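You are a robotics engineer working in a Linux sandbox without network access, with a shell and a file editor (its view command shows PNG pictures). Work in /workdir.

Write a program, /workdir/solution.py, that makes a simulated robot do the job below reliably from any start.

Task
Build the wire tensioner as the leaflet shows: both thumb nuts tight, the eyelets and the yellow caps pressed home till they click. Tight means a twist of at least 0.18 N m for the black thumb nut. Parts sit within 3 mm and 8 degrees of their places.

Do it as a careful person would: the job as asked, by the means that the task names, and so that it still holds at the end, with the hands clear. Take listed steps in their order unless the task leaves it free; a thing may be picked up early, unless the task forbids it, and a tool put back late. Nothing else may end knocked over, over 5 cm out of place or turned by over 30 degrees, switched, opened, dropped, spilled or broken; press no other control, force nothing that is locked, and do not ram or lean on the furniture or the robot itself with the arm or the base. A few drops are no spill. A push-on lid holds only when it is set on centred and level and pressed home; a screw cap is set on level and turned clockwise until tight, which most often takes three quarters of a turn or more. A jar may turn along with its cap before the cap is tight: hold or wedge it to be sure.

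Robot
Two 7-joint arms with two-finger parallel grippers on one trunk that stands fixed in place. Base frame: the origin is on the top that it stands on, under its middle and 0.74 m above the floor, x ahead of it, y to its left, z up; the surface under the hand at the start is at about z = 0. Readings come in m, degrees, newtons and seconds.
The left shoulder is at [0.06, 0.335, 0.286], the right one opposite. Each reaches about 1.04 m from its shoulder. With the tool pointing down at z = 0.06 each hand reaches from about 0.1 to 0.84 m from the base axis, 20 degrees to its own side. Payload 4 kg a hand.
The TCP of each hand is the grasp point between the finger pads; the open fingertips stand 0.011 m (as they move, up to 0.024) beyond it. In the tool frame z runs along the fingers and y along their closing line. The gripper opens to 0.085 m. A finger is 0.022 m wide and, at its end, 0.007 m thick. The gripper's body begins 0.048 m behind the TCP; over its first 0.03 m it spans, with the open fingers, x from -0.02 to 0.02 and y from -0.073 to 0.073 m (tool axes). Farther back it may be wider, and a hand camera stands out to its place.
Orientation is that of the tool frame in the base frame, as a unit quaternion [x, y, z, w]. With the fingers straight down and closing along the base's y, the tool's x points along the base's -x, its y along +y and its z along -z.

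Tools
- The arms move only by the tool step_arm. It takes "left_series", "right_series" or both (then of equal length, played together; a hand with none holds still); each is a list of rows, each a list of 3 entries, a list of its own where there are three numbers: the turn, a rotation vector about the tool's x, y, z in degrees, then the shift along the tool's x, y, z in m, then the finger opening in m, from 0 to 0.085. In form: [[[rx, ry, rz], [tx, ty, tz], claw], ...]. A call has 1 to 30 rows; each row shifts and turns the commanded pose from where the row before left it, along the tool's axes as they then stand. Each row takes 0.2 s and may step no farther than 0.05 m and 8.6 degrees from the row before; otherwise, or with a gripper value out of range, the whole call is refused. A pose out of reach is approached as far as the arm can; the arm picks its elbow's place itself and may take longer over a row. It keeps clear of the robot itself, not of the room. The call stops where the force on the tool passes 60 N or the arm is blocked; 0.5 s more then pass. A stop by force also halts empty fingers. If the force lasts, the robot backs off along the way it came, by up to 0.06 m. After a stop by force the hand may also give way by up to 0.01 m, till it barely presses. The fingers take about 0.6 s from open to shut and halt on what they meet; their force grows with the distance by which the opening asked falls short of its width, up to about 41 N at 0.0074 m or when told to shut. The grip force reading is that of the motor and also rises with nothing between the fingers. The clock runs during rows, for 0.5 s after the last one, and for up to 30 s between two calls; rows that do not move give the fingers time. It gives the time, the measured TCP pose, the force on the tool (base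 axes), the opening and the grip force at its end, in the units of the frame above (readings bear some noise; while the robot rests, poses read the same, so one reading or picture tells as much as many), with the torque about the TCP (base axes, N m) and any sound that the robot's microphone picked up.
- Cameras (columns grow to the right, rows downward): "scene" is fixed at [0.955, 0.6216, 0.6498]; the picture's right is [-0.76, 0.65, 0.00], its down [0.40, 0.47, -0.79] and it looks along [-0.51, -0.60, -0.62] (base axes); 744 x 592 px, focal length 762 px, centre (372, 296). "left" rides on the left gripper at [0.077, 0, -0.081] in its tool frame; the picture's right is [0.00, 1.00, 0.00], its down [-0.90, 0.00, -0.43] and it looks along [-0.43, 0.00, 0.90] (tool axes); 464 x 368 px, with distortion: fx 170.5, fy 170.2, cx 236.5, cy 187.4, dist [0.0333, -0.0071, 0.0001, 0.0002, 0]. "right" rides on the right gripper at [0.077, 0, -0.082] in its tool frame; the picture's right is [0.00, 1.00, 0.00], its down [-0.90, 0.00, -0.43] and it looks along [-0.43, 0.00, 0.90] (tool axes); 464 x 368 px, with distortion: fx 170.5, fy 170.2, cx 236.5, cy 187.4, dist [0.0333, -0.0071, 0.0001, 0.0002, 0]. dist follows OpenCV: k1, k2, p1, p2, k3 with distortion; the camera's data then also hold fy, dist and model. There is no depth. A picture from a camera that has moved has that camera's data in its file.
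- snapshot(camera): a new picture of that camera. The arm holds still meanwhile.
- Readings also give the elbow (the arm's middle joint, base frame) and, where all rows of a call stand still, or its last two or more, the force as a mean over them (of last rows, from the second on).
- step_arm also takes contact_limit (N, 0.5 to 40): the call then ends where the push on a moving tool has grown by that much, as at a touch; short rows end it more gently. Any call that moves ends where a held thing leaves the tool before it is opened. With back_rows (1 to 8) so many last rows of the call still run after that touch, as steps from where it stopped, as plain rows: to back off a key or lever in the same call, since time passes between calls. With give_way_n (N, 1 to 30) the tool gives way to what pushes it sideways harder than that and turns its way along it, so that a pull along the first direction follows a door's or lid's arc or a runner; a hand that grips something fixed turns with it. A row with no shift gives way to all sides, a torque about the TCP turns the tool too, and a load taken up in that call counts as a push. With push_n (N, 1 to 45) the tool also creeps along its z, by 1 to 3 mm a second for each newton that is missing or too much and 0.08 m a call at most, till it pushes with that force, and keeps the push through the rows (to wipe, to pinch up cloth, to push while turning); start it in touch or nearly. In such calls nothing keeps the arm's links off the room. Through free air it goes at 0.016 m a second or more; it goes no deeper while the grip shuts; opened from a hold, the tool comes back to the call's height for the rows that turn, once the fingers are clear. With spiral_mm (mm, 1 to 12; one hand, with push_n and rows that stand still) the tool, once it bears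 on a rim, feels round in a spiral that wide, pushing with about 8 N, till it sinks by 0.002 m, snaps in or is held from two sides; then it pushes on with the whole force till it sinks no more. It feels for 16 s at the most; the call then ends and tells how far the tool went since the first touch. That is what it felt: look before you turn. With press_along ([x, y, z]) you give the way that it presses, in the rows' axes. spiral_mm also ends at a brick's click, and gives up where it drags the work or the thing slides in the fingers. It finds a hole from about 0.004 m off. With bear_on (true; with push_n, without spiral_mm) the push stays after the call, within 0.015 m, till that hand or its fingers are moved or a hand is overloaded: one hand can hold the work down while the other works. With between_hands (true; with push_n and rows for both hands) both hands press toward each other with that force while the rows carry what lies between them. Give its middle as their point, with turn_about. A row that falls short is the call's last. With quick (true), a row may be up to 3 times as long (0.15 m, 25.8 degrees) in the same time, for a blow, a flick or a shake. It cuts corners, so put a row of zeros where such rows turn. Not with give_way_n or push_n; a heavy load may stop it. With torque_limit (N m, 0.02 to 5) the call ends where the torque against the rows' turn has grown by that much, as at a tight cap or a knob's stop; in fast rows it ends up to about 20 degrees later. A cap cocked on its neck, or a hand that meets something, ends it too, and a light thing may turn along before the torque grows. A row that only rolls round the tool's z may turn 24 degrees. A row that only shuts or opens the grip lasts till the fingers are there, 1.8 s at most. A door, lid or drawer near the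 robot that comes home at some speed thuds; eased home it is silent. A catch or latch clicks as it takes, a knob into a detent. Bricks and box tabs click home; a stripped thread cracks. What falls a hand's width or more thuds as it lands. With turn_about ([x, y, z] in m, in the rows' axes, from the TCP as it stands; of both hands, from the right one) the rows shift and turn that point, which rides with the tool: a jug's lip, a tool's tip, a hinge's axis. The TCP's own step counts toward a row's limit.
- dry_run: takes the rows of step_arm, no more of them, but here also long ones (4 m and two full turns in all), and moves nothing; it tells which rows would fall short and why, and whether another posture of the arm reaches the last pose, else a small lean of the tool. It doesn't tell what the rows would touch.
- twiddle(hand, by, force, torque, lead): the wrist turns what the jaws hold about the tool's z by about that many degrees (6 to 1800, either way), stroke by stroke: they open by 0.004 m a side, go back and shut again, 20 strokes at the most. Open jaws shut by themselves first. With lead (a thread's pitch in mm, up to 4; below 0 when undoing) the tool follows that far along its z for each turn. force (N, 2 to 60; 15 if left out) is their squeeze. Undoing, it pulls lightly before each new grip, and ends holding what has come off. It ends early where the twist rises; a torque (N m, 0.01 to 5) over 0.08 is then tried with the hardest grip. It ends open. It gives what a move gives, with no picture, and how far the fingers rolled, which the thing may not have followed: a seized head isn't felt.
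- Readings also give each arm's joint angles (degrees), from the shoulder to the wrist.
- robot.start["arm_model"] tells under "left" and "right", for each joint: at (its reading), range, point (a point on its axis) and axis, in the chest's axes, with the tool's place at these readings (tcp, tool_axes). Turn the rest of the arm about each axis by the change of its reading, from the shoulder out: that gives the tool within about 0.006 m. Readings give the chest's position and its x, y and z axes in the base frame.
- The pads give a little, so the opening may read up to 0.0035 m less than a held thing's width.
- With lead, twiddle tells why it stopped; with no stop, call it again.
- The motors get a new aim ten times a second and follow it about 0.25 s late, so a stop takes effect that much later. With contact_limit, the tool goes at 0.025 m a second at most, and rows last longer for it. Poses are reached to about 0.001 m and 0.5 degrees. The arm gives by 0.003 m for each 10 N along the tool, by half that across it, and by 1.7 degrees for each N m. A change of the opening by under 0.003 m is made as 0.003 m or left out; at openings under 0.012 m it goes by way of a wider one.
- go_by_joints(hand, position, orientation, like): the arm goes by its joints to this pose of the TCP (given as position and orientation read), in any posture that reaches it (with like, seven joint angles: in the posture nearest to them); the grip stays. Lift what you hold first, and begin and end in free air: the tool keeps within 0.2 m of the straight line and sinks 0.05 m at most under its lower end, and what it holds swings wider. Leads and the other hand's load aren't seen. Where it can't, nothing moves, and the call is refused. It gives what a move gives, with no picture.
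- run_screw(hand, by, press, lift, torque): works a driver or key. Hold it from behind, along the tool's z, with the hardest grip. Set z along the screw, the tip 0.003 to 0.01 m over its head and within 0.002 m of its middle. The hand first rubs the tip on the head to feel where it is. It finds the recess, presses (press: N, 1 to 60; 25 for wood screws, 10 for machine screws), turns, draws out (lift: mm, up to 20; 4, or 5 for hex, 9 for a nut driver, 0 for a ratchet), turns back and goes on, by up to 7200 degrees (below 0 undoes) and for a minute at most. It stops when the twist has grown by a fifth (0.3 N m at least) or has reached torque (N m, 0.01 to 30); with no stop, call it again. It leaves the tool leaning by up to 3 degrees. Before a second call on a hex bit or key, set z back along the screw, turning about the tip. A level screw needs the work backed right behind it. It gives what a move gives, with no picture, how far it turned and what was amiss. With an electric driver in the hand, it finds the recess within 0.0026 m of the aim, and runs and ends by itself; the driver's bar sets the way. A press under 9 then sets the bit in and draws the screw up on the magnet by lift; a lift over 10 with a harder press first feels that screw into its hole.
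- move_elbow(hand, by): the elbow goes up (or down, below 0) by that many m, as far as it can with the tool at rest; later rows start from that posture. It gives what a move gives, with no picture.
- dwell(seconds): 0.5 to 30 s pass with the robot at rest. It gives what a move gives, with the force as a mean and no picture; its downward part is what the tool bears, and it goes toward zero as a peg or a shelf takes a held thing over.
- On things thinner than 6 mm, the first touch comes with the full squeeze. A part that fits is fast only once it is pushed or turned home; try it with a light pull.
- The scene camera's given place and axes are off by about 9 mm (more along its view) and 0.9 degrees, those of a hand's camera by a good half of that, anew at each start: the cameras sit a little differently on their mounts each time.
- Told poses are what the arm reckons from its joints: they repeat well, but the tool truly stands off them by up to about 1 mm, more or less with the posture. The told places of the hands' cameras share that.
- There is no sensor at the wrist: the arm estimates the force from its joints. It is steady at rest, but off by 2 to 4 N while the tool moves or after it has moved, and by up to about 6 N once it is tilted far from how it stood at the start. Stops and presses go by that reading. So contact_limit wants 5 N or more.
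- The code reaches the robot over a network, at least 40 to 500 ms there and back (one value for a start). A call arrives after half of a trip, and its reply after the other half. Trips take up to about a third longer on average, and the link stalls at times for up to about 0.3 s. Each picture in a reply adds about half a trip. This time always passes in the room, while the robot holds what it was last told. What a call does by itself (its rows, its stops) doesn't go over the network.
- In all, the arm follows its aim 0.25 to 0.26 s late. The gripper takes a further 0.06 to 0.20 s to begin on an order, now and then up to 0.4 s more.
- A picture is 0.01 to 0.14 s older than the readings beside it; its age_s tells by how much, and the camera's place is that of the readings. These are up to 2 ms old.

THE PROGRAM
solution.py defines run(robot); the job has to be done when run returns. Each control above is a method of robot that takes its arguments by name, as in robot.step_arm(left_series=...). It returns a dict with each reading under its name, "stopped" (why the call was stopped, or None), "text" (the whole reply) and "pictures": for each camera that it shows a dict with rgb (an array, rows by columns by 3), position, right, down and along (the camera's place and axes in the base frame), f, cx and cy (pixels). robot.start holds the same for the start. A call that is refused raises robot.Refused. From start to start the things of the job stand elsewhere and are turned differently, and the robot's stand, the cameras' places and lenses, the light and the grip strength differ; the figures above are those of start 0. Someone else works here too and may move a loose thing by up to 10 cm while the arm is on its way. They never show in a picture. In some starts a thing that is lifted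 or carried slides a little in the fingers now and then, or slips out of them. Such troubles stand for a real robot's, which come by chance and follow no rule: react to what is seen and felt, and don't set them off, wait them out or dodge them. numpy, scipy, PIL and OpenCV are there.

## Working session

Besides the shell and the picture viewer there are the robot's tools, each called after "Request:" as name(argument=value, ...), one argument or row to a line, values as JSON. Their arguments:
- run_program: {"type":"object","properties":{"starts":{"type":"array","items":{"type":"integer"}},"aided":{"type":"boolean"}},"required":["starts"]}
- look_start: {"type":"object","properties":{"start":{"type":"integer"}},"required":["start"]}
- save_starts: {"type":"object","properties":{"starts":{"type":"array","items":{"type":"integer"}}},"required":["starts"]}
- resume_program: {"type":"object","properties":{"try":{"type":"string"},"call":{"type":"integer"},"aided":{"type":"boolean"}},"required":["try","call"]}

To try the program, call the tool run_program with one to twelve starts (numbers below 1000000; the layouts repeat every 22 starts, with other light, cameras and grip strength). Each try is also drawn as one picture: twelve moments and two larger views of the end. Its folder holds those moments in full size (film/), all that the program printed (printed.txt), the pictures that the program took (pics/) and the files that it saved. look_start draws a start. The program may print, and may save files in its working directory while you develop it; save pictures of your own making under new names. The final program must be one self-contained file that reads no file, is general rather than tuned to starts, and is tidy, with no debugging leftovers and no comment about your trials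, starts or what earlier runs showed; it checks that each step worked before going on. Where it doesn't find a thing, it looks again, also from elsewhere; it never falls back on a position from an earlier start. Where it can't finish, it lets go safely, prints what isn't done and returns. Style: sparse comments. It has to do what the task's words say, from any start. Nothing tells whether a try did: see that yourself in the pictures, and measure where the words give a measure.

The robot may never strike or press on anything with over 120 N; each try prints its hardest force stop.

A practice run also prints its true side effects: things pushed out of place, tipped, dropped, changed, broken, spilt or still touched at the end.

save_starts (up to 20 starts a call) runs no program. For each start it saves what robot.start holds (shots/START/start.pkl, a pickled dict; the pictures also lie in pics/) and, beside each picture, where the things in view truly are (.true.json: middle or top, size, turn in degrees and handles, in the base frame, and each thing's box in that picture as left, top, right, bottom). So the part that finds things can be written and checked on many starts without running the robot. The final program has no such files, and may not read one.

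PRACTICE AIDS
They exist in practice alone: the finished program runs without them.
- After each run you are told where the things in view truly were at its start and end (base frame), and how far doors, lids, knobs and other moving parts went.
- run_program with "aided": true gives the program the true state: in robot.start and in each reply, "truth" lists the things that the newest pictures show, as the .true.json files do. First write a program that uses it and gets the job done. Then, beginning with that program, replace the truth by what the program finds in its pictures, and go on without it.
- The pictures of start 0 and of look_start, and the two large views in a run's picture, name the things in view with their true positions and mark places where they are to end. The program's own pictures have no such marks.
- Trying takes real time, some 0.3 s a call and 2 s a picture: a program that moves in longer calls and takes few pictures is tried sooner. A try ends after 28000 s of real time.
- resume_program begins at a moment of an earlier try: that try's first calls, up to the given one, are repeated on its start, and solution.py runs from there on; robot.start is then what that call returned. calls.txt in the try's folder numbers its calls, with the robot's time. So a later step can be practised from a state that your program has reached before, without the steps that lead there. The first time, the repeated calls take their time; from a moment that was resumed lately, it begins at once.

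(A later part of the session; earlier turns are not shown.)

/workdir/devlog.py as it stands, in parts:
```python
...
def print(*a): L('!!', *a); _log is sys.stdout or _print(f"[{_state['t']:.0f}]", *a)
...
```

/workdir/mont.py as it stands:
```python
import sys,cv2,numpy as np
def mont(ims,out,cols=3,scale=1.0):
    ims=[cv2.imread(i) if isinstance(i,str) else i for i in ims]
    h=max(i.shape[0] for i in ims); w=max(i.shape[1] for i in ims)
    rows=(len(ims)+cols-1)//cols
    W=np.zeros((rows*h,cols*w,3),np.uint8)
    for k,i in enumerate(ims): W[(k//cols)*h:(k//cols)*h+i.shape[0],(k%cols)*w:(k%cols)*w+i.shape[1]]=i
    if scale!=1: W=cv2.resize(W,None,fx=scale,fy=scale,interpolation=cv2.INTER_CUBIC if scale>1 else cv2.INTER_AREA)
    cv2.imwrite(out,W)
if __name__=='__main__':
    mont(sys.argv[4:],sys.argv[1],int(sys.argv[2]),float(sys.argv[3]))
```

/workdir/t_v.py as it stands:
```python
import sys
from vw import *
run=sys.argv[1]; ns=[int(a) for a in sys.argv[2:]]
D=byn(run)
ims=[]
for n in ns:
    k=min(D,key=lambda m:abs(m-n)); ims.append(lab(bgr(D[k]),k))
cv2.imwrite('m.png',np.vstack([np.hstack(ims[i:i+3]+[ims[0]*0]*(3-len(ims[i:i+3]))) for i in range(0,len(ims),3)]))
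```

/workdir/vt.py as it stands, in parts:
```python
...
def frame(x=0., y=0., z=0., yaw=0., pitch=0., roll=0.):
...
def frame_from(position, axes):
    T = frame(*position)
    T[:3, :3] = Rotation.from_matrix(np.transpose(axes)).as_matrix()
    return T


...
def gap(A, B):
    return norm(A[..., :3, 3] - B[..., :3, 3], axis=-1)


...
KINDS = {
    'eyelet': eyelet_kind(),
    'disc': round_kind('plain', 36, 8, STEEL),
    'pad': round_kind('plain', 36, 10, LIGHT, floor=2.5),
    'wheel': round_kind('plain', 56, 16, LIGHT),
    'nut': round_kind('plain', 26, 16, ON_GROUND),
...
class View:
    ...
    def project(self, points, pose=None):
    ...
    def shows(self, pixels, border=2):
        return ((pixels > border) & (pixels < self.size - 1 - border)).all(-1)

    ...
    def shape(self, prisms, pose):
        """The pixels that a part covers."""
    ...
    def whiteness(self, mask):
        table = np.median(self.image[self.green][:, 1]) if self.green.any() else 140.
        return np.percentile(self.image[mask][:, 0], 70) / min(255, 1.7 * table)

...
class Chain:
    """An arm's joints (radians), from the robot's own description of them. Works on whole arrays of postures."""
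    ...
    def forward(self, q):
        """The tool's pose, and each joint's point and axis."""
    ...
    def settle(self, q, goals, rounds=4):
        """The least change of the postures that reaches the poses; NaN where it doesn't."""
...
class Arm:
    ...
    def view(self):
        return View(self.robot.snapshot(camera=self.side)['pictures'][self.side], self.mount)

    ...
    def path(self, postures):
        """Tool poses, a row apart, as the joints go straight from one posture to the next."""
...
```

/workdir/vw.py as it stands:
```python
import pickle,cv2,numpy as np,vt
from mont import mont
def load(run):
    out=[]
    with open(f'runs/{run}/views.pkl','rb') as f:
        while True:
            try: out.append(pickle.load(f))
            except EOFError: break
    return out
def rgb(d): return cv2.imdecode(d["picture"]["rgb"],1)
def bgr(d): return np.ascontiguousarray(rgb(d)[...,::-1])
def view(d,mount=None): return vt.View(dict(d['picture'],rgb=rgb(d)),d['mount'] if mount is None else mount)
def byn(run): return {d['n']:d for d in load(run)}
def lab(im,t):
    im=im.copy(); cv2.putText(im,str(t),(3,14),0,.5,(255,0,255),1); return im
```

Request:
run_program(
  starts=[0,2,5],
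  aided=true,
)

```text
start 0: the program ran to its end; ended at 392 s after 291 calls; force stops 0; side effects: none; picture: runs/035_start0/film.png
truly, at the start (base frame, m): tensioner plate middle [0.466, 0.102, 0.029], turned -9.0 degrees; steel pressure disc middle [0.683, 0.038, 0.004], turned 153.0 degrees; white wiper pad middle [0.495, -0.097, 0.005], turned -147.0 degrees; white wiper pad middle [0.772, 0.128, 0.005], turned 168.0 degrees; steel pressure disc middle [0.594, -0.065, 0.004], turned 114.0 degrees; tension wheel middle [0.798, -0.007, 0.008], turned -75.0 degrees; orange dancer arm middle [0.193, 0.242, 0.016], turned 140.0 degrees; pink guide pulley middle [0.247, 0.002, 0.006], turned -42.0 degrees; pink guide pulley middle [0.192, 0.124, 0.006], turned 137.0 degrees; black thumb nut middle [0.614, 0.283, 0.008], turned -116.0 degrees; black thumb nut middle [0.526, -0.035, 0.008], turned -145.0 degrees; yellow retaining cap middle [0.145, 0.169, 0.007], turned -5.0 degrees; yellow retaining cap middle [0.25, 0.113, 0.007], turned 28.0 degrees; yellow retaining cap middle [0.279, -0.148, 0.007], turned -19.0 degrees; red wire eyelet middle [0.074, -0.056, 0.007], turned 48.0 degrees; red wire eyelet middle [0.155, -0.018, 0.007], turned 91.0 degrees
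truly, at the end (base frame, m): tensioner plate middle [0.466, 0.102, 0.029], turned -9.0 degrees; steel pressure disc middle [0.683, 0.038, 0.004], turned 153.0 degrees; white wiper pad middle [0.495, -0.097, 0.005], turned -147.0 degrees; white wiper pad middle [0.772, 0.128, 0.005], turned 168.0 degrees; steel pressure disc middle [0.594, -0.065, 0.004], turned 114.0 degrees; tension wheel middle [0.798, -0.007, 0.008], turned -75.0 degrees; orange dancer arm middle [0.193, 0.242, 0.016], turned 140.0 degrees; pink guide pulley middle [0.247, 0.002, 0.006], turned -42.0 degrees; pink guide pulley middle [0.192, 0.124, 0.006], turned 137.0 degrees; black thumb nut middle [0.614, 0.283, 0.008], turned -116.0 degrees; black thumb nut middle [0.526, -0.035, 0.008], turned -145.0 degrees; yellow retaining cap middle [0.145, 0.169, 0.007], turned -5.0 degrees; yellow retaining cap middle [0.25, 0.113, 0.007], turned 28.0 degrees; yellow retaining cap middle [0.279, -0.148, 0.007], turned -19.0 degrees; red wire eyelet middle [0.074, -0.056, 0.007], turned 48.0 degrees; red wire eyelet middle [0.155, -0.018, 0.007], turned 91.0 degrees

start 2: the program ran to its end; ended at 434 s after 346 calls; force stops 0; side effects: none; picture: runs/035_start2/film.png
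truly, at the start (base frame, m): tensioner plate middle [0.55, -0.055, 0.029], turned 0.0 degrees; steel pressure disc middle [0.362, -0.029, 0.004], turned 167.0 degrees; white wiper pad middle [0.333, -0.107, 0.005], turned -15.0 degrees; white wiper pad middle [0.478, -0.179, 0.005], turned -100.0 degrees; steel pressure disc middle [0.475, -0.291, 0.004], turned -44.0 degrees; tension wheel middle [0.49, 0.145, 0.008], turned -153.0 degrees; orange dancer arm middle [0.735, 0.139, 0.016], turned 96.0 degrees; pink guide pulley middle [0.632, 0.173, 0.006], turned -111.0 degrees; pink guide pulley middle [0.831, 0.04, 0.006], turned -118.0 degrees; black thumb nut middle [0.314, 0.029, 0.008], turned 7.0 degrees; black thumb nut middle [0.259, 0.019, 0.008], turned 64.0 degrees; yellow retaining cap middle [0.601, -0.199, 0.007], turned 5.0 degrees; yellow retaining cap middle [0.534, 0.074, 0.007], turned 60.0 degrees; yellow retaining cap middle [0.756, -0.213, 0.007], turned 156.0 degrees; red wire eyelet middle [0.69, -0.19, 0.007], turned -171.0 degrees; red wire eyelet middle [0.786, -0.07, 0.007], turned -25.0 degrees
truly, at the end (base frame, m): tensioner plate middle [0.55, -0.055, 0.029], turned 0.0 degrees; steel pressure disc middle [0.362, -0.029, 0.004], turned 167.0 degrees; white wiper pad middle [0.333, -0.107, 0.005], turned -15.0 degrees; white wiper pad middle [0.478, -0.179, 0.005], turned -100.0 degrees; steel pressure disc middle [0.475, -0.291, 0.004], turned -44.0 degrees; tension wheel middle [0.49, 0.145, 0.008], turned -153.0 degrees; orange dancer arm middle [0.735, 0.139, 0.016], turned 96.0 degrees; pink guide pulley middle [0.632, 0.173, 0.006], turned -111.0 degrees; pink guide pulley middle [0.831, 0.04, 0.006], turned -118.0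 degrees; black thumb nut middle [0.314, 0.029, 0.008], turned 7.0 degrees; black thumb nut middle [0.259, 0.019, 0.008], turned 64.0 degrees; yellow retaining cap middle [0.601, -0.199, 0.007], turned 5.0 degrees; yellow retaining cap middle [0.534, 0.074, 0.007], turned 60.0 degrees; yellow retaining cap middle [0.756, -0.213, 0.007], turned 156.0 degrees; red wire eyelet middle [0.69, -0.19, 0.007], turned -171.0 degrees; red wire eyelet middle [0.786, -0.07, 0.007], turned -25.0 degrees

start 5: the program ran to its end; ended at 382 s after 278 calls; force stops 0; side effects: none; picture: runs/035_start5/film.png
truly, at the start (base frame, m): tensioner plate middle [0.295, -0.1, 0.029], turned -90.0 degrees; steel pressure disc middle [0.425, 0.05, 0.004], turned 163.0 degrees; white wiper pad middle [0.275, 0.296, 0.005], turned 77.0 degrees; white wiper pad middle [0.109, 0.083, 0.005], turned -76.0 degrees; steel pressure disc middle [0.515, -0.133, 0.004], turned 145.0 degrees; tension wheel middle [0.345, 0.149, 0.008], turned -141.0 degrees; orange dancer arm middle [0.193, -0.337, 0.016], turned -107.0 degrees; pink guide pulley middle [0.428, -0.037, 0.006], turned 173.0 degrees; pink guide pulley middle [0.407, -0.297, 0.006], turned -35.0 degrees; black thumb nut middle [0.172, -0.036, 0.008], turned 17.0 degrees; black thumb nut middle [0.441, 0.181, 0.008], turned -163.0 degrees; yellow retaining cap middle [0.493, -0.357, 0.007], turned -21.0 degrees; yellow retaining cap middle [0.136, -0.153, 0.007], turned 81.0 degrees; yellow retaining cap middle [0.521, -0.228, 0.007], turned -27.0 degrees; red wire eyelet middle [0.513, 0.006, 0.007], turned 15.0 degrees; red wire eyelet middle [0.157, -0.112, 0.007], turned -1.0 degrees
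truly, at the end (base frame, m): tensioner plate middle [0.295, -0.1, 0.029], turned -90.0 degrees; steel pressure disc middle [0.425, 0.05, 0.004], turned 163.0 degrees; white wiper pad middle [0.275, 0.296, 0.005], turned 77.0 degrees; white wiper pad middle [0.109, 0.083, 0.005], turned -76.0 degrees; steel pressure disc middle [0.515, -0.133, 0.004], turned 145.0 degrees; tension wheel middle [0.345, 0.149, 0.008], turned -141.0 degrees; pink guide pulley middle [0.428, -0.037, 0.006], turned 173.0 degrees; pink guide pulley middle [0.407, -0.297, 0.006], turned -35.0 degrees; black thumb nut middle [0.172, -0.036, 0.008], turned 17.0 degrees; black thumb nut middle [0.441, 0.181, 0.008], turned -163.0 degrees; yellow retaining cap middle [0.493, -0.357, 0.007], turned -21.0 degrees; yellow retaining cap middle [0.136, -0.153, 0.007], turned 81.0 degrees; yellow retaining cap middle [0.521, -0.228, 0.007], turned -27.0 degrees; red wire eyelet middle [0.513, 0.006, 0.007], turned 15.0 degrees; red wire eyelet middle [0.157, -0.112, 0.007], turned -1.0 degrees; leaflet middle [0.678, -0.149, 0.133], turned -88.0 degrees
```

```bash
cd /workdir && ls runs/035_start*/ && cat > t_n.py <<'EOF'
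import pickle,numpy as np
from vt import *
np.set_printoptions(precision=3,suppress=True,linewidth=200)
recs=[]
for n in (0,2,5):
    model,cp,ca,data=pickle.load(open(f'runs/035_start{n}/data.pkl','rb'))
    ch={s:Chain(model[s],frame_from(cp,ca)) for s in ('left','right')}
    for d in data:
        if d['stopped'] or gap(d['p1'],d['poses'][-1])>.005: continue
        d['ch']=ch[d['side']]; recs.append(d)
def null(ch,q):
    T,points,axes=ch.forward(q[None]); Jt=np.dstack([np.cross(axes,T[:,None,:3,3]-points),axes])[0]
    n=np.linalg.svd(Jt.T)[2][-1]; return n*np.sign(n[2]),Jt
def elbow(ch,q): return ch.forward(q[None])[1][0,3]
if __name__=='__main__':
    print(len(recs))
    for size in (3,30):
        E=[]
        for d in recs:
            if d['size']!=size: continue
            ch=d['ch']; q=d['q0']
            for p in d['poses']: q=ch.settle(q[None],p,3)[0]
            if np.isfinite(q).all(): E.append(norm(elbow(ch,q)-elbow(ch,d['q1'])))
        print(size,len(E),np.percentile(E,[25,50,75,90,97,100])*1e3)
    k=0
    for d in recs:
        if d['size']==3 and k<50:
            ch=d['ch']; q=d['q0']
            for p in d['poses']: q=ch.settle(q[None],p,3)[0]
            n,_=null(ch,d['q1']); k+=1
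            print(len(d['poses']),np.degrees(d['q1']).round(),'dq',np.degrees(d['q1']-d['q0']).round(),'n',n.round(2),'s',round(np.degrees(n@(d['q1']-q)),1))
EOF
python t_n.py
```

```text
runs/035_start0/:
calls.txt
data.pkl
film
film.png
pics
printed.txt
solution.py

runs/035_start2/:
calls.txt
data.pkl
film
film.png
pics
printed.txt
solution.py

runs/035_start5/:
calls.txt
data.pkl
film
film.png
pics
printed.txt
solution.py
706
3 639 [  1.009   1.648   2.748   3.771   5.125 225.366]
30 67 [ 1.841  2.833  4.122  5.733 17.945 40.476]
3 [  79.   32.   23.   79.  -10.   72. -102.] dq [-6. -3. -4.  4.  6. -2. 23.] n [ 0.43  0.07  0.73  0.02 -0.4   0.05  0.33] s -0.4
3 [ 74.  29.  20.  84.  -3.  69. -81.] dq [-5. -3. -3.  4.  6. -2. 21.] n [ 0.45  0.06  0.73  0.02 -0.38  0.02  0.33] s -0.4
3 [ 69.  26.  16.  88.   2.  67. -60.] dq [-5. -3. -4.  4.  6. -2. 21.] n [ 0.48  0.04  0.73  0.02 -0.35 -0.01  0.32] s -0.4
3 [ 64.  24.  13.  92.   8.  65. -39.] dq [-5. -2. -3.  4.  6. -2. 21.] n [ 0.51  0.03  0.74  0.02 -0.33 -0.04  0.31] s -0.4
3 [ 59.  22.  10.  96.  13.  63. -20.] dq [-5. -2. -3.  4.  6. -2. 20.] n [ 0.53  0.01  0.74  0.02 -0.3  -0.06  0.29] s -0.4
3 [ 55.  20.   7. 100.  19.  61.  -0.] dq [-4. -2. -3.  4.  5. -2. 19.] n [ 0.55 -0.    0.74  0.02 -0.27 -0.08  0.27] s -0.5
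3 [ 50.  17.   4. 104.  23.  58.  19.] dq [-4. -2. -3.  4.  5. -2. 20.] n [ 0.57 -0.01  0.74  0.02 -0.25 -0.09  0.25] s -0.4
3 [ 46.  15.   1. 108.  28.  56.  39.] dq [-4. -2. -3.  4.  5. -3. 20.] n [ 0.59 -0.02  0.74  0.02 -0.22 -0.1   0.22] s -0.6
3 [ 42.  13.  -1. 112.  33.  53.  57.] dq [-4. -2. -2.  4.  5. -3. 18.] n [ 0.61 -0.02  0.74  0.02 -0.19 -0.1   0.2 ] s -0.4
3 [ 39.  11.  -2. 116.  38.  51.  76.] dq [-3. -2. -2.  4.  5. -3. 19.] n [ 0.63 -0.03  0.74  0.02 -0.16 -0.1   0.17] s -0.4
1 [ 38.  10.  -3. 117.  39.  50.  82.] dq [-1. -1. -1.  1.  1. -1.  6.] n [ 0.63 -0.03  0.74  0.02 -0.15 -0.1   0.16] s -0.3
3 [ 10.  44.  -8.  82. -33.  82. 111.] dq [  6.  -2.   6.   1.   0.  -0. -21.] n [ 0.41 -0.06  0.72  0.02 -0.39  0.21  0.33] s -0.6
3 [ 16.  42.  -3.  83. -32.  82.  89.] dq [  6.  -2.   6.   0.   1.  -0. -22.] n [ 0.42 -0.03  0.73  0.02 -0.38  0.2   0.32] s -0.7
3 [ 22.  41.   4.  83. -32.  81.  69.] dq [  7.  -1.   7.   0.  -0.  -0. -20.] n [ 0.43 -0.    0.73  0.02 -0.37  0.2   0.32] s 1.6
3 [ 29.  39.  10.  84. -32.  80.  47.] dq [  6.  -1.   6.   1.   1.  -1. -22.] n [ 0.43  0.03  0.73  0.02 -0.37  0.19  0.32] s -0.7
3 [ 35.  39.  15.  84. -31.  79.  26.] dq [  6.  -1.   5.   0.   1.  -1. -21.] n [ 0.43  0.05  0.73  0.02 -0.37  0.19  0.32] s -0.8
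3 [ 42.  38.  22.  85. -31.  78.   5.] dq [  7.  -0.   7.   0.  -1.  -1. -21.] n [ 0.42  0.09  0.73  0.02 -0.38  0.19  0.32] s 1.6
3 [ 48.  38.  28.  86. -31.  76. -16.] dq [  6.  -0.   6.   1.   0.  -3. -21.] n [ 0.41  0.11  0.72  0.02 -0.39  0.2   0.33] s -0.7
3 [ 54.  38.  34.  86. -31.  74. -38.] dq [  6.   0.   6.   1.  -0.  -2. -22.] n [ 0.4   0.14  0.71  0.02 -0.4   0.2   0.34] s -0.8
3 [ 62.  39.  41.  88. -33.  72. -58.] dq [  7.   1.   7.   1.  -2.  -2. -20.] n [ 0.37  0.18  0.7   0.02 -0.42  0.22  0.35] s 1.4
3 [ 68.  40.  47.  89. -34.  70. -79.] dq [  6.   1.   6.   1.  -2.  -3. -21.] n [ 0.34  0.21  0.68  0.01 -0.44  0.24  0.36] s -0.9
3 [ 74.  43.  54.  90. -37.  67. -98.] dq [  7.   2.   7.   1.  -3.  -2. -19.] n [ 0.3   0.25  0.65  0.01 -0.46  0.27  0.37] s 1.2
1 [  76.   43.   56.   91.  -38.   67. -105.] dq [ 2.  1.  2.  1. -1. -1. -6.] n [ 0.29  0.26  0.64  0.01 -0.47  0.28  0.37] s -0.2
3 [  37.   46.    6.   69.   -9.   72. -105.] dq [-14.  12.  -6. -21.  -1.  15.  25.] n [ 0.35  0.    0.7   0.02 -0.5   0.06  0.35] s 0.4
3 [ 25.  56.  -0.  50. -10.  86. -81.] dq [-12.  11.  -6. -19.  -1.  14.  24.] n [ 0.27 -0.02  0.72  0.02 -0.56  0.05  0.3 ] s 0.3
3 [ 14.  67.  -6.  32. -11. 100. -58.] dq [-11.  10.  -5. -18.  -1.  14.  23.] n [ 0.18 -0.04  0.74  0.02 -0.61  0.04  0.22] s 0.3
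2 [  8.  73.  -9.  22. -12. 108. -43.] dq [ -6.   6.  -3. -10.  -1.   8.  15.] n [ 0.12 -0.04  0.74  0.02 -0.65  0.03  0.16] s 0.2
3 [ 39.  27. -16. 112.  -6.  35.  39.] dq [  4.  -1.   7.  -1.  -3.   2. -16.] n [ 0.43 -0.07  0.59  0.02 -0.49  0.03  0.46] s -0.6
3 [ 42.  26.  -9. 111. -10.  37.  23.] dq [  3.  -1.   6.  -0.  -3.   2. -16.] n [ 0.45 -0.05  0.62  0.02 -0.46  0.05  0.44] s -0.5
3 [ 45.  25.  -3. 110. -12.  39.   6.] dq [  3.  -1.   6.  -1.  -2.   2. -17.] n [ 0.47 -0.03  0.64  0.02 -0.44  0.05  0.42] s -0.4
3 [ 48.  25.   3. 110. -14.  41. -11.] dq [  3.  -0.   6.   0.  -2.   1. -17.] n [ 0.48 -0.01  0.65  0.02 -0.42  0.06  0.4 ] s -0.4
3 [ 51.  25.  10. 110. -15.  43. -28.] dq [  3.   0.   6.  -0.  -2.   2. -17.] n [ 0.49  0.01  0.66  0.02 -0.4   0.07  0.39] s -0.4
3 [ 56.  25.  18. 110. -18.  44. -44.] dq [  5.   0.   8.  -0.  -3.   2. -16.] n [ 0.49  0.05  0.67  0.02 -0.39  0.09  0.39] s 2.6
3 [ 58.  25.  24. 110. -20.  46. -61.] dq [  3.   0.   6.  -0.  -2.   2. -17.] n [ 0.48  0.07  0.67  0.02 -0.39  0.1   0.38] s -0.5
3 [ 61.  26.  30. 109. -21.  48. -78.] dq [  3.   1.   6.  -0.  -2.   2. -17.] n [ 0.47  0.1   0.68  0.02 -0.39  0.11  0.39] s -0.5
3 [ 64.  27.  36. 109. -22.  50. -96.] dq [  3.   1.   6.  -0.  -1.   2. -18.] n [ 0.46  0.13  0.67  0.02 -0.39  0.13  0.39] s -0.4
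3 [  67.   28.   42.  109.  -24.   52. -113.] dq [  3.   1.   6.   0.  -2.   1. -17.] n [ 0.43  0.16  0.67  0.01 -0.4   0.15  0.41] s -0.3
2 [  68.   29.   46.  109.  -25.   53. -123.] dq [  1.   1.   4.  -0.  -1.   2. -10.] n [ 0.41  0.18  0.66  0.01 -0.4   0.16  0.41] s -0.2
3 [  53.   29.   19.   99.   -8.   53. -125.] dq [ 0.  4. -4. -9.  5.  3. 12.] n [ 0.46  0.06  0.68  0.02 -0.42  0.04  0.39] s 0.2
3 [  52.   33.   15.   90.   -3.   55. -112.] dq [-0.  4. -4. -9.  4.  2. 13.] n [ 0.43  0.04  0.68  0.02 -0.46  0.02  0.39] s 0.2
3 [ 53.  38.  11.  81.   1.  58. -99.] dq [ 0.  5. -4. -9.  4.  3. 13.] n [ 0.39  0.03  0.68  0.02 -0.49 -0.01  0.38] s 0.2
3 [ 53.  42.   7.  72.   6.  61. -84.] dq [ 0.  4. -4. -9.  5.  3. 15.] n [ 0.35  0.01  0.68  0.02 -0.53 -0.03  0.36] s 0.2
3 [ 53.  48.   3.  60.  10.  65. -69.] dq [  1.   6.  -4. -11.   4.   4.  15.] n [ 0.31 -0.01  0.68  0.02 -0.57 -0.05  0.33] s 0.2
2 [ 54.  51.   1.  53.  13.  67. -58.] dq [ 1.  3. -2. -7.  3.  2. 11.] n [ 0.27 -0.02  0.69  0.02 -0.6  -0.06  0.3 ] s 0.2
3 [ 62.  39.   5.  76.  11.  62. -79.] dq [  8. -12.   4.  22.  -1.  -5. -20.] n [ 0.38 -0.    0.69  0.02 -0.5  -0.06  0.36] s 0.5
3 [ 69.  28.   7.  95.  12.  58. -98.] dq [  7. -11.   2.  19.   1.  -4. -19.] n [ 0.48  0.01  0.71  0.02 -0.38 -0.06  0.35] s -2.1
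3 [  77.   18.   10.  113.   14.   55. -117.] dq [  8. -10.   3.  18.   2.  -3. -19.] n [ 0.57  0.01  0.73  0.02 -0.25 -0.06  0.28] s -0.4
3 [ 70.  18.   7. 112.  17.  56. -94.] dq [-6.  0. -3. -1.  3.  1. 22.] n [ 0.57 -0.    0.73  0.02 -0.25 -0.07  0.27] s -0.3
3 [ 65.  18.   4. 112.  20.  57. -72.] dq [-6.  0. -3. -0.  3.  1. 22.] n [ 0.57 -0.01  0.73  0.02 -0.24 -0.08  0.27] s -0.3
3 [ 58.  18.   2. 111.  23.  58. -50.] dq [-6.  0. -2. -0.  3.  1. 22.] n [ 0.57 -0.02  0.73  0.02 -0.24 -0.09  0.26] s -0.2
```

```bash
cd /workdir && cat > t_n2.py <<'EOF'
from t_n import *
for d in recs:
    ch=d['ch']; q=d['q0']; tr=[q]
    for p in d['poses']: q=ch.settle(q[None],p,3)[0]; tr.append(q)
    if not np.isfinite(q).all(): continue
    e=norm(elbow(ch,q)-elbow(ch,d['q1']))
    if e>.0065:
        print(d['side'],len(d['poses']),round(e*1e3),'q0',np.degrees(d['q0']).round(),'pred',np.degrees(q).round(),'real',np.degrees(d['q1']).round(),'maxstep',np.degrees(abs(np.diff(tr,axis=0)).max(0)).round(), 'min q6',np.degrees(np.min(tr,0)[5]).round())
big=[np.degrees(abs(d['q1']-d['q0'])).max()/len(d['poses']) for d in recs]
print(np.percentile(big,[50,90,99,100]))
EOF
python t_n2.py
```

```text
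left 3 9 q0 [114.  21.  35. 124.  36.  44. -84.] pred [ 128.   32.   47.  128.   55.   29. -118.] real [ 129.   32.   49.  128.   52.   28. -116.] maxstep [ 5.  4.  5.  2.  6.  6. 12.] min q6 29.0
right 3 37 q0 [ 12.  18. -25. 105.  -3.  47.  41.] pred [ 32.  22. -18.  95.   4.  53.   5.] real [45. 21.  0. 95. -5. 53. 12.] maxstep [ 7.  1.  2.  4.  2.  2. 12.] min q6 47.0
right 3 32 q0 [45. 21.  0. 95. -5. 53. 12.] pred [ 63.  26.   7.  86.   1.  58. -23.] real [ 73.  27.  22.  86.  -7.  58. -17.] maxstep [ 6.  2.  2.  3.  2.  2. 12.] min q6 53.0
right 3 11 q0 [  8.  54. -18.  79. -50.  46. 111.] pred [ 21.  52.  -4.  65. -40.  59.  78.] real [ 22.  52.   0.  65. -44.  60.  80.] maxstep [ 5.  1.  5.  5.  3.  5. 12.] min q6 46.0
left 14 7 q0 [30. 32.  5. 79. -3. 69. -1.] pred [ 62.  58.  49.  91.  17.  34. -95.] real [ 62.  59.  50.  91.  15.  33. -92.] maxstep [2. 3. 4. 1. 2. 5. 7.] min q6 34.0
left 3 8 q0 [ 78.  20.  11. 116.  38.  44. -37.] pred [ 90.  27.  21. 117.  55.  35. -70.] real [ 93.  27.  24. 116.  53.  34. -68.] maxstep [ 4.  2.  3.  0.  6.  3. 11.] min q6 35.0
left 3 31 q0 [ 93.  27.  24. 116.  53.  34. -68.] pred [ 107.   35.   38.  116.   70.   19. -106.] real [112.  38.  46. 116.  58.  14. -95.] maxstep [ 5.  3.  5.  0.  6.  5. 13.] min q6 19.0
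left 2 225 q0 [112.  38.  46. 116.  58.  14. -95.] pred [ 123.   49.   60.  116.   57.   -2. -112.] real [  80.   36.   -5.  114.  100.   40. -139.] maxstep [ 6.  5.  8.  0.  3.  8. 10.] min q6 -2.0
left 10 40 q0 [  80.   36.   -5.  114.  100.   40. -139.] pred [ 39.  55. -31.  54.  31.  63. -21.] real [ 34.  59. -48.  53.  47.  68. -27.] maxstep [ 6.  2.  5.  8. 10.  5. 15.] min q6 40.0
left 2 21 q0 [  63.   47.   26.  101.  124.   22. -155.] pred [  52.   49.   17.  100.  132.   17. -162.] real [  48.   48.   11.  100.  128.   20. -154.] maxstep [6. 1. 5. 0. 4. 3. 4.] min q6 17.0
left 14 29 q0 [  48.   48.   11.  100.  128.   20. -154.] pred [ 41.  35. -17.  93.  28.  45. -58.] real [ 34.  36. -27.  93.  36.  48. -65.] maxstep [ 8.  3.  9.  2. 25.  6. 24.] min q6 20.0
right 3 8 q0 [  33.   29.   -1.  108.   95.   26. -119.] pred [  32.   41.   -3.  112.  122.   32. -149.] real [  30.   41.   -5.  112.  121.   34. -147.] maxstep [ 2.  4.  2.  1.  9.  3. 11.] min q6 26.0
right 3 30 q0 [  30.   41.   -5.  112.  121.   34. -147.] pred [  36.   40.    7.  109.   99.   31. -112.] real [  43.   40.   16.  109.   98.   25. -114.] maxstep [ 3.  1.  5.  1.  8.  1. 13.] min q6 31.0
right 3 33 q0 [  43.   40.   16.  109.   98.   25. -114.] pred [ 39.  39.  14. 105.  70.  31. -68.] real [ 32.  39.   3. 105.  76.  37. -72.] maxstep [ 3.  1.  3.  1. 12.  4. 17.] min q6 25.0
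left 21 12 q0 [ 25.  45.  19.  82. -25.  85. -14.] pred [ 11.  48. -32.  95. -80.   8. 119.] real [  9.  49. -35.  96. -76.   6. 116.] maxstep [ 2.  2.  6.  2.  5.  8. 13.] min q6 8.0
left 11 18 q0 [ 113.   31.   25.  113.   43.   59. -132.] pred [ 39.   8.  23. 124.  -4.  48.  -8.] real [ 22.   8.   5. 123.  -1.  48. -12.] maxstep [ 8.  2.  1.  3.  6.  3. 16.] min q6 48.0
left 3 23 q0 [ 22.   8.   5. 123.  -1.  48. -12.] pred [ 40.  13.   4. 119.   9.  49. -56.] real [ 54.  13.  19. 119.   5.  48. -52.] maxstep [ 6.  2.  1.  2.  4.  0. 15.] min q6 48.0
left 3 40 q0 [ 54.  13.  19. 119.   5.  48. -52.] pred [ 72.  18.  22. 115.  11.  47. -91.] real [ 87.  21.  40. 116.   2.  46. -82.] maxstep [ 7.  2.  1.  1.  2.  1. 13.] min q6 47.0
right 18 8 q0 [-11.   8.  46. 111.  -6.  63.   9.] pred [ 43.  37.  20.  82.  -6.  50. -27.] real [ 45.  37.  23.  82.  -8.  50. -26.] maxstep [4. 2. 3. 2. 1. 1. 4.] min q6 50.0
[ 5.867  7.917 11.    25.95 ]
```

```bash
cd /workdir && cp -r src src_ctx8 && sed -n 345,385p runs/031_start82/log.txt | grep -v "step_arm" | cut -c1-170; python rp.py 031_start82 246 262 | cut -c1-400;  python t_v.py 031_start82 250 252 254
```

```text
[243 385s]     search True 4.4,-1.6:0.2/7 0.1,0.7:1.1/4
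[243 385s]     threaded True [ 0.1  0.7 25.2] rest 0.0 entry 26.5
[243 385s]     let go, part at (372.9,151.8,57.2 y63.9)
[246 389s]   flew right (373,151,202 h64 t-0) [49, 42, -16, 66, 11, 74, 0]
[247 389s]     plate (453.2,170.3,0.0 y-11.3) [([0.452, 0.172], -11.0)] uncovered  lever 
[247 389s]     height -0.6(0.84)
[247 389s] STEP upper steel disc real 414
[247 389s]   pick left disc (764.0,153.6,0.0 y-0.0) (762,156,26 h-45 t15) aside e3.9 s1.00 w0.50
[248 393s]   flew right (388,-336,328 h-0 t-0) [3, 3, 5, 100, -1, 78, 2]
[249 398s]   flew left (755,161,104 h-45 t15) [12, 57, 4, 53, -14, 58, 42]
[250 398s] !! the disc is not where it was
[250 398s] STEP upper steel disc real 423
[251 401s]   flew left (676,110,261 h-20 t0) [22, 54, 13, 29, -11, 97, 4]
[252 401s]   pick left disc (763.4,157.2,0.0 y0.0) (762,159,26 h-45 t15) aside e3.5 s1.00 w0.38
[253 404s]   flew left (754,166,104 h-45 t15) [11, 57, 4, 54, -15, 58, 43]
[254 404s] !! the disc is not where it was
[254 404s] STEP upper steel disc real 430
[255 407s]   flew left (676,108,260 h-20 t0) [23, 54, 14, 29, -11, 97, 4]
[256 407s]   pick left disc (763.0,157.2,0.0 y-0.0) (761,159,26 h-45 t15) aside e3.5 s1.00 w0.37
[257 409s]   flew left (754,165,106 h-45 t15) [11, 57, 3, 53, -13, 58, 42]
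[258 409s] !! the disc is not where it was
[258 409s] STEP upper steel disc real 436
[259 413s]   flew left (677,111,259 h-20 t-0) [22, 55, 12, 28, -10, 98, 4]
[260 413s]   pick left disc (762.9,157.2,0.0 y-0.0) (761,159,26 h-45 t15) aside e3.5 s1.00 w0.37
[261 415s]   flew left (754,167,104 h-45 t15) [11, 57, 4, 55, -14, 57, 43]
[262 415s] !! the disc is not where it was
[262 415s] STEP upper steel disc real 443
[263 418s]   flew left (678,108,261 h-20 t0) [22, 55, 13, 27, -11, 98, 3]
[264 418s]   pick left disc (763.3,157.2,0.0 y-0.0) (761,159,26 h-45 t15) aside e3.5 s1.00 w0.36
247 ['follow_plate', 'look'] cap(209,-48,0 s1.00 w0.76 d0.33) pulley(288,-34,0 s1.00 w0.90 d0.26) cap(280,38,0 s0.84 w0.77 d0.26) lever(76,107,0 s0.75 w0.84 d0.45) pulley(151,118,0 s0.94 w0.93 d0.40) nut(515,-88,0 s0.66 w0.19 d0.28)
250 ['take', 'look'] ?plain(762,157,0 s0.00 w0.38 35x36 d0.21) wheel(722,13,0 s1.00 w0.70 d0.24) nut(744,-76,0 s0.59 w0.21 d0.29)
252 ['survey', 'look'] cap(398,-148,0 s0.97 w0.76 d0.26) ?yellow(581,478,0 s0.00 w0.91 141x21 d0.55) ?plain(650,438,0 s0.00 w0.63 54x36 d0.34) nut(515,-88,0 s0.66 w0.17 d0.28) ?plain(827,444,0 s0.00 w0.66 71x46 d0.50) disc(763,157,0 s1.00 w0.38 d0.35) wheel(722,13,0 s1.00 w0.69 d0.24) nut(744,-76,0 s0.59 w0.21 d0.29)
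254 ['take', 'look'] ?plain(763,157,0 s0.00 w0.37 36x36 d0.20) wheel(722,13,0 s1.00 w0.69 d0.24) nut(744,-76,0 s0.66 w0.20 d0.30)
256 ['survey', 'look'] cap(398,-148,0 s0.97 w0.76 d0.26) ?yellow(570,475,0 s0.00 w0.91 23x163 d0.55) ?plain(650,438,0 s0.00 w0.63 54x36 d0.34) nut(515,-88,0 s0.66 w0.17 d0.28) ?plain(827,441,0 s0.00 w0.66 71x47 d0.50) disc(763,157,0 s1.00 w0.37 d0.35) wheel(722,13,0 s1.00 w0.69 d0.24) nut(744,-76,0 s0.66 w0.20 d0.30)
258 ['take', 'look'] ?plain(763,157,0 s0.00 w0.37 36x35 d0.21) wheel(722,14,0 s1.00 w0.69 d0.24) nut(744,-75,0 s0.59 w0.20 d0.30)
260 ['survey', 'look'] cap(398,-148,0 s0.97 w0.76 d0.26) ?yellow(571,477,0 s0.00 w0.90 165x22 d0.55) ?plain(650,438,0 s0.00 w0.63 54x36 d0.34) nut(515,-88,0 s0.66 w0.16 d0.28) ?plain(829,442,0 s0.00 w0.67 71x45 d0.50) disc(763,157,0 s1.00 w0.37 d0.35) wheel(722,14,0 s1.00 w0.69 d0.24) nut(744,-75,0 s0.59 w0.20 d0.30)
262 ['take', 'look'] ?plain(763,156,0 s0.00 w0.36 36x35 d0.21) wheel(722,13,0 s1.00 w0.69 d0.24) nut(744,-76,0 s0.59 w0.20 d0.30)
ALL wheel(722,13,0 s1.00 w0.69 d0.24) pulley(151,118,0 s0.94 w0.93 d0.40) cap(280,38,0 s0.84 w0.77 d0.26) lever(76,107,0 s0.75 w0.84 d0.45) cap(209,-48,0 s1.00 w0.76 d0.33) cap(398,-148,0 s0.97 w0.76 d0.26) nut(515,-88,0 s0.66 w0.16 d0.28) pulley(288,-34,0 s1.00 w0.90 d0.26) ?yellow(432,497,0 s0.00 w0.97 130x19 d0.48) ?plain(356,478,0 s0.00 w0.74 54x72 d0.47) nut(744,-76,0 s0.59 w0.20 d0.30) ?plai
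```

View /workdir/m.png

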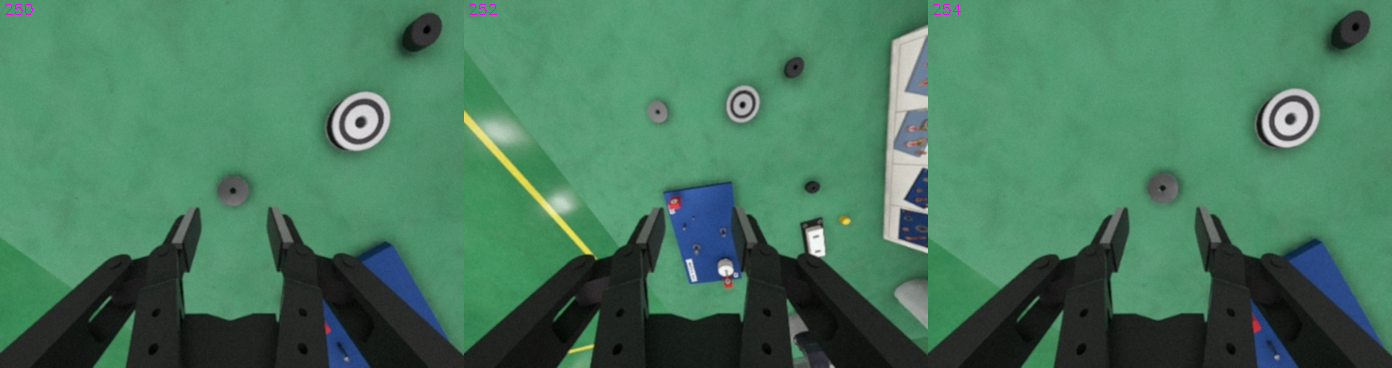

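```bash
cd /workdir && cat > t_w.py <<'EOF'
import glob,os
from vw import *
from vt import *
W={'nut':[],'disc':[],'pad':[],'wheel':[]}
for run in sorted(glob.glob('runs/03[01]_start*')):
    run=os.path.basename(run)
    if not os.path.exists(f'runs/{run}/views.pkl'): continue
    for d in load(run)[:200:2]:
        if not d['truth']: continue
        v=None
        for t in d['truth']:
            k=t['name'].split()[-1]
            if k in W and t['centre'][2]<.0085 and abs(t.get('tilt',0) or 0)<5:
                P=frame(*t['centre'][:2]); v=v or view(d)
                if gap(P,v.pose)>.4: continue
                sh=v.shape(KINDS[k].prisms,P)
                if not v.shows(v.project(P[:3,3][None]),20).all() or sh.sum()<60: continue
                px=v.project(P[:3,3][None])[0]
                if px[1]>200: continue
                m=sh&v.plain
                if m.sum()>.7*sh.sum(): W[k].append(v.whiteness(m))
for k in W: print(k,len(W[k]),np.percentile(W[k],[0,.5,2,10,50,90,98,99.5,100]).round(2))
EOF
python t_w.py; python - <<'EOF'
from vw import *
d=load('031_start65')[-1]; print([t for t in d['truth'] if 'pulley' in t['name']])
EOF
```

```text
nut 130 [0.17 0.17 0.17 0.19 0.23 0.28 0.33 0.33 0.34]
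disc 136 [0.36 0.36 0.37 0.39 0.69 0.99 1.01 1.09 1.17]
pad 135 [0.88 0.88 0.9  0.92 1.   1.08 1.11 1.13 1.13]
wheel 95 [0.65 0.65 0.66 0.71 0.8  0.89 0.97 0.98 1.  ]
[{'name': 'pink guide pulley', 'centre': [0.255, 0.017, 0.02], 'size': [0.032, 0.032, 0.012], 'yaw': 55.0, 'tilt': 0, 'foot_top_z': [0.014, 0.026]}, {'name': 'pink guide pulley', 'centre': [0.38, 0.009, 0.014], 'size': [0.032, 0.032, 0.012], 'yaw': -71.0, 'tilt': 147, 'foot_top_z': [-0.003, 0.03]}]
```

```bash
cd /workdir && for n in 62 74 64 65 79; do echo "== $n"; grep -n "!!\|pick \|took\|let go" runs/031_start$n/log.txt | awk '/dropped/{c=NR} {a[NR]=$0} END{for(i=c;i<=c+15&&i<=NR;i++)print a[i]}' | cut -d: -f2- | cut -c1-135; done
```

```text
== 62
[301 542s] !! * dropped the nut
[302 544s] !! the nut slipped out of the fingers
[302 544s]     let go, part at (176.4,126.1,106.3 y79.9)
[305 547s]   pick right nut (127.0,111.2,0.0 y-0.0) (127,111,25 h75 t0) direct e2.2 s0.78 w0.15
[307 550s] !! the nut is not where it was
[307 550s]   pick right nut (216.2,405.2,0.0 y-0.0) (216,402,27 h90 t15) aside e3.9 s0.62 w0.18
[313 562s]   took (217.1,406.1,0.0 y-0.0) s1.00 op 26.0 in hand [0.2 0.  0.3]
[318 574s]     let go, part at (424.3,74.6,0.0 y-30.4)
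[324 583s]   pick right nut (424.3,73.9,0.0 y0.0) (424,74,25 h45 t0) direct e1.3 s1.00 w0.19
[331 594s]   took (424.7,74.8,0.0 y-0.0) s0.78 op 26.0 in hand [-0.2  0.   0.5]
[340 607s]     let go, part at (259.7,125.7,55.7 y60.9)
[358 825s]   pick right nut (129.4,111.1,0.0 y-0.0) (129,111,25 h75 t0) direct e2.4 s0.69 w0.15
[360 828s] !! the nut is not where it was
[360 828s]   pick left nut (259.0,-136.3,0.0 y0.0) (259,-136,25 h-60 t0) direct e3.3 s0.59 w0.36
[364 844s] !! the nut is not where it was
[370 852s]   pick left nut (162.2,37.7,0.0 y0.0) (168,35,28 h-30 t-30) aside e4.5 s0.53 w0.35
== 74
[286 436s] !! * dropped the nut
[287 437s] !! the nut slipped out of the fingers
[287 437s]     let go, part at (384.0,45.5,104.7 y45.2)
[290 440s]   pick right nut (438.2,-163.5,0.0 y-0.0) (438,-164,25 h30 t0) direct e2.5 s0.75 w0.16
[297 450s]   took (437.9,-168.1,0.0 y-0.0) s0.88 op 26.0 in hand [-1.4  0.   0.3]
[309 467s]     let go, part at (210.7,227.2,52.9 y74.9)
[317 476s] !! the thumb nut over the discs has not stayed on
[356 557s]   pick left nut (493.7,165.4,0.0 y-0.0) (495,163,27 h-60 t-15) aside e4.6 s0.53 w0.18
[362 566s]   took (493.7,166.2,0.0 y-0.0) s0.69 op 26.0 in hand [ 0.1  0.  -0. ]
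[366 572s]     let go, part at (450.4,50.2,0.0 y-30.0)
[370 575s]   pick right nut (451.0,50.4,0.0 y0.0) (451,50,25 h45 t0) direct e2.6 s0.69 w0.22
[379 595s]   took (451.1,50.9,0.0 y-0.0) s0.72 op 26.0 in hand [-0.5  0.  -0.4]
[385 603s] !! the right hand did not get there: out of reach
[392 610s] !! the nut slipped out of the fingers
[392 610s]     let go, part at (449.5,50.5,15.0 y30.2)
[396 614s]   pick right nut (445.4,64.6,0.0 y0.0) (445,65,25 h30 t0) direct e3.2 s0.75 w0.27
== 64
[177 289s] !! * dropped the disc
[178 291s] !! the disc slipped out of the fingers
[178 291s]     let go, part at (382.0,-13.5,110.3 y24.6)
[218 385s] !! found no disc that can be taken and fitted
[269 485s] !! found no disc that can be taken and fitted
[303 546s]   pick right disc (834.5,-44.0,0.0 y-0.0) (831,-46,27 h30 t25) aside e4.1 s0.62 w0.41
[305 549s] !! the disc is not where it was
[313 560s]   pick right disc (798.3,-222.9,0.0 y0.0) (796,-222,26 h-15 t15) aside e3.8 s0.56 w0.45
[315 564s] !! the disc is not where it was
[352 640s] !! found no disc that can be taken and fitted
[403 743s] !! found no disc that can be taken and fitted
[453 840s] !! found no disc that can be taken and fitted
[505 943s] !! found no disc that can be taken and fitted
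[521 974s]   pick right disc (801.1,-220.5,0.0 y0.0) (799,-220,26 h0 t15) aside e3.6 s0.72 w0.44
[523 977s] !! the disc is not where it was
[561 1052s] !! found no disc that can be taken and fitted
== 65
[490 1243s] !! * dropped the pulley
[491 1244s] !! the pulley slipped out of the fingers
[491 1244s]     let go, part at (331.5,-27.1,96.4 y-95.6)
[494 1248s]   pick left pulley (381.4,9.1,0.0 y-0.0) (388,9,25 h-0 t0) aside e6.2 s0.75 w0.95
[496 1253s] !! the pulley needs another grip
[496 1253s] !! found no pulley that can be taken and fitted
[506 1269s]   pick left pulley (380.5,8.5,0.0 y0.0) (387,9,25 h0 t0) aside e6.4 s0.66 w0.91
[508 1276s] !! the pulley needs another grip
[508 1276s] !! found no pulley that can be taken and fitted
[518 1291s]   pick left pulley (380.6,8.4,0.0 y-0.0) (387,8,25 h-0 t0) aside e6.4 s0.62 w0.95
[520 1299s] !! the pulley needs another grip
[520 1299s] !! found no pulley that can be taken and fitted
[530 1314s]   pick left pulley (380.1,8.0,0.0 y0.0) (387,8,25 h0 t0) aside e6.3 s0.66 w0.95
[532 1321s] !! the pulley needs another grip
[532 1321s] !! found no pulley that can be taken and fitted
[543 1338s]   pick left pulley (380.4,7.9,0.0 y0.0) (387,8,25 h0 t0) aside e6.4 s0.66 w0.96
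== 79
[309 817s] !! * dropped the lever
[310 819s] !! the lever slipped out of the fingers
[310 819s]     let go, part at (376.7,-84.3,84.1 y173.1)
[313 823s]   pick left lever (405.9,-61.3,0.0 y151.5) (371,-40,39 h1 t-15) aside e6.6 s0.60 w0.89
[315 826s] !! the lever needs another grip
[315 826s]   pick right lever (389.8,-65.7,0.0 y-22.7) (385,-64,28 h-23 t25) aside e7.6 s0.46 w0.89
[319 838s] !! the lever needs another grip
[319 838s]   pick right lever (402.7,-66.7,0.0 y157.5) (405,-68,28 h-22 t-15) aside e4.8 s0.64 w0.89
[322 842s] !! the lever needs another grip
[322 842s]   pick right lever (386.7,-60.2,0.0 y-22.6) (396,-64,26 h157 t45) aside e6.5 s0.50 w0.89
[325 852s] !! the lever needs another grip
[325 852s]   pick right lever (403.0,-64.1,0.0 y156.9) (406,-65,28 h-23 t-15) aside e4.8 s0.57 w0.89
[328 860s] !! the lever needs another grip
[328 860s]   pick right lever (386.7,-60.4,0.0 y-22.4) (396,-64,26 h158 t45) aside e6.5 s0.47 w0.89
[331 869s] !! the lever needs another grip
[331 869s]   pick right lever (402.9,-64.2,0.0 y157.5) (406,-65,28 h-23 t-15) aside e4.8 s0.61 w0.89
```

```bash
cd /workdir && cat > t_t.py <<'EOF'
"""Views where a part is in an odd state, cropped round it."""
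import sys
from vw import *
from vt import *
ims=[]
for spec in sys.argv[1:]:
    run,kind,a,b=spec.split(':'); D=load('031_start'+run if len(run)<4 else run); k=0; last=None
    for d in D:
        if not int(a)<=d['n']<=int(b) or not d['truth']: continue
        v=None
        for t in d['truth']:
            if t['name'].split()[-1]==kind and 8<(t['tilt'] or 0)%180<172 and not d['load']:
                v=v or view(d); c=np.array(t['centre']); px=v.project(c[None])[0]; dist=norm(c-v.eye)
                if v.shows(px[None],25).all() and dist<.27 and px[1]<215 and k<4:
                    s=int(60 if kind=='arm' else 34); im=cv2.getRectSubPix(bgr(d),(2*s,2*s),tuple(px)); k+=1
                    ims.append(lab(cv2.resize(im,(230,230),interpolation=cv2.INTER_CUBIC),f"{run}#{d['n']} t{t['tilt']} z{c[2]*1e3:.0f}"))
                    if last!=t['centre']: print(run,d['n'],t['centre'],t['yaw'],t['tilt'],t['foot_top_z']); last=t['centre']
mont(ims,'m.png',6)
EOF
python t_t.py 62:nut:300:900 74:nut:286:900 64:disc:177:900 65:pulley:490:900 79:arm:309:900; sed -n '/\[286 436s\]/,/\[400 /p' runs/031_start74/log.txt | grep -v "flew\|so far'\]$" | cut -c1-220 | head -50
```

```text
62 307 [0.125, 0.111, 0.011] 131.0 46 [-0.007, 0.029]
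74 531 [0.5, 0.105, 0.011] -25.0 46 [-0.007, 0.029]
74 548 [0.45, 0.05, 0.011] -55.0 47 [-0.007, 0.029]
64 223 [0.36, 0.072, 0.018] 102.0 90 [-0.007, 0.043]
65 496 [0.38, 0.009, 0.014] -71.0 147 [-0.003, 0.03]
[286 436s] !! * dropped the nut
[287 437s] !! the nut slipped out of the fingers
[287 437s] STEP thumb nut over the discs real 463
[287 437s]     let go, part at (384.0,45.5,104.7 y45.2)
[290 440s]   pick right nut (438.2,-163.5,0.0 y-0.0) (438,-164,25 h30 t0) direct e2.5 s0.75 w0.16
[294 448s]     feel free [0.8 1.4 0.2] F -0.1
[297 450s]   took (437.9,-168.1,0.0 y-0.0) s0.88 op 26.0 in hand [-1.4  0.   0.3]
[299 453s]     plate (244.5,149.9,0.0 y-90.2) [([0.245, 0.15], -90.0)] uncovered 3 lever 
[309 467s]     search True 5.3,-1.3:0.1/8 0.1,-0.0:0.2/9 -0.4,0.7:0.6/8 0.1,-1.1:0.8/7 0.7,1.7:2.6/4
[309 467s]     threaded True [1.  2.1 2.9] rest 6.0 entry 8.5
[309 467s]     let go, part at (210.7,227.2,52.9 y74.9)
[313 470s]     plate (244.8,149.6,0.0 y-90.2) [([0.245, 0.15], -90.0)] uncovered  lever 
[317 476s] !! the thumb nut over the discs has not stayed on
[317 476s] STEP thumb nut over the discs real 523
[352 551s]     move_elbow {'by': 0.2} (272.8,-697.2,260.5 y-60.2) F [1.6, 1.8, 1.2] op 0.0387 q [-32, 20, 39, 94, -14, 70, 14] []
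[356 557s]   pick left nut (493.7,165.4,0.0 y-0.0) (495,163,27 h-60 t-15) aside e4.6 s0.53 w0.18
[360 564s]     feel free [-0.   0.3 -0. ] F 1.3
[362 566s]   took (493.7,166.2,0.0 y-0.0) s0.69 op 26.0 in hand [ 0.1  0.  -0. ]
[366 572s]     feel free [0.5 0.3 1. ] F 5.0
[366 572s]     let go, part at (450.4,50.2,0.0 y-30.0)
[370 575s]   aside (462,44,106 h-30 t-15)
[370 575s]   pick right nut (451.0,50.4,0.0 y0.0) (451,50,25 h45 t0) direct e2.6 s0.69 w0.22
[376 592s]     feel free [ 0.2  0.1 -0.8] F 3.2
[379 595s]   took (451.1,50.9,0.0 y-0.0) s0.72 op 26.0 in hand [-0.5  0.  -0.4]
[381 597s]     plate (244.9,149.8,0.0 y-90.2) [([0.245, 0.15], -90.0)] uncovered 5 lever 
[385 603s] !! the right hand did not get there: out of reach
[385 603s] STEP thumb nut over the discs real 652
[392 610s]     step_arm {'contact_limit': 6} (449.8,50.8,39.9 y30.2) F [0.6, 1.6, 4.1] op 0.0 q  ['stopped in row 4 (right hand): the held thing left the tool']
[392 610s] !! the nut slipped out of the fingers
[392 610s] STEP thumb nut over the discs real 666
[392 610s]     let go, part at (449.5,50.5,15.0 y30.2)
[396 614s]   pick right nut (445.4,64.6,0.0 y0.0) (445,65,25 h30 t0) direct e3.2 s0.75 w0.27
[400 619s]     feel free [ 0.6 -0.8 -0.1] F 0.9
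```

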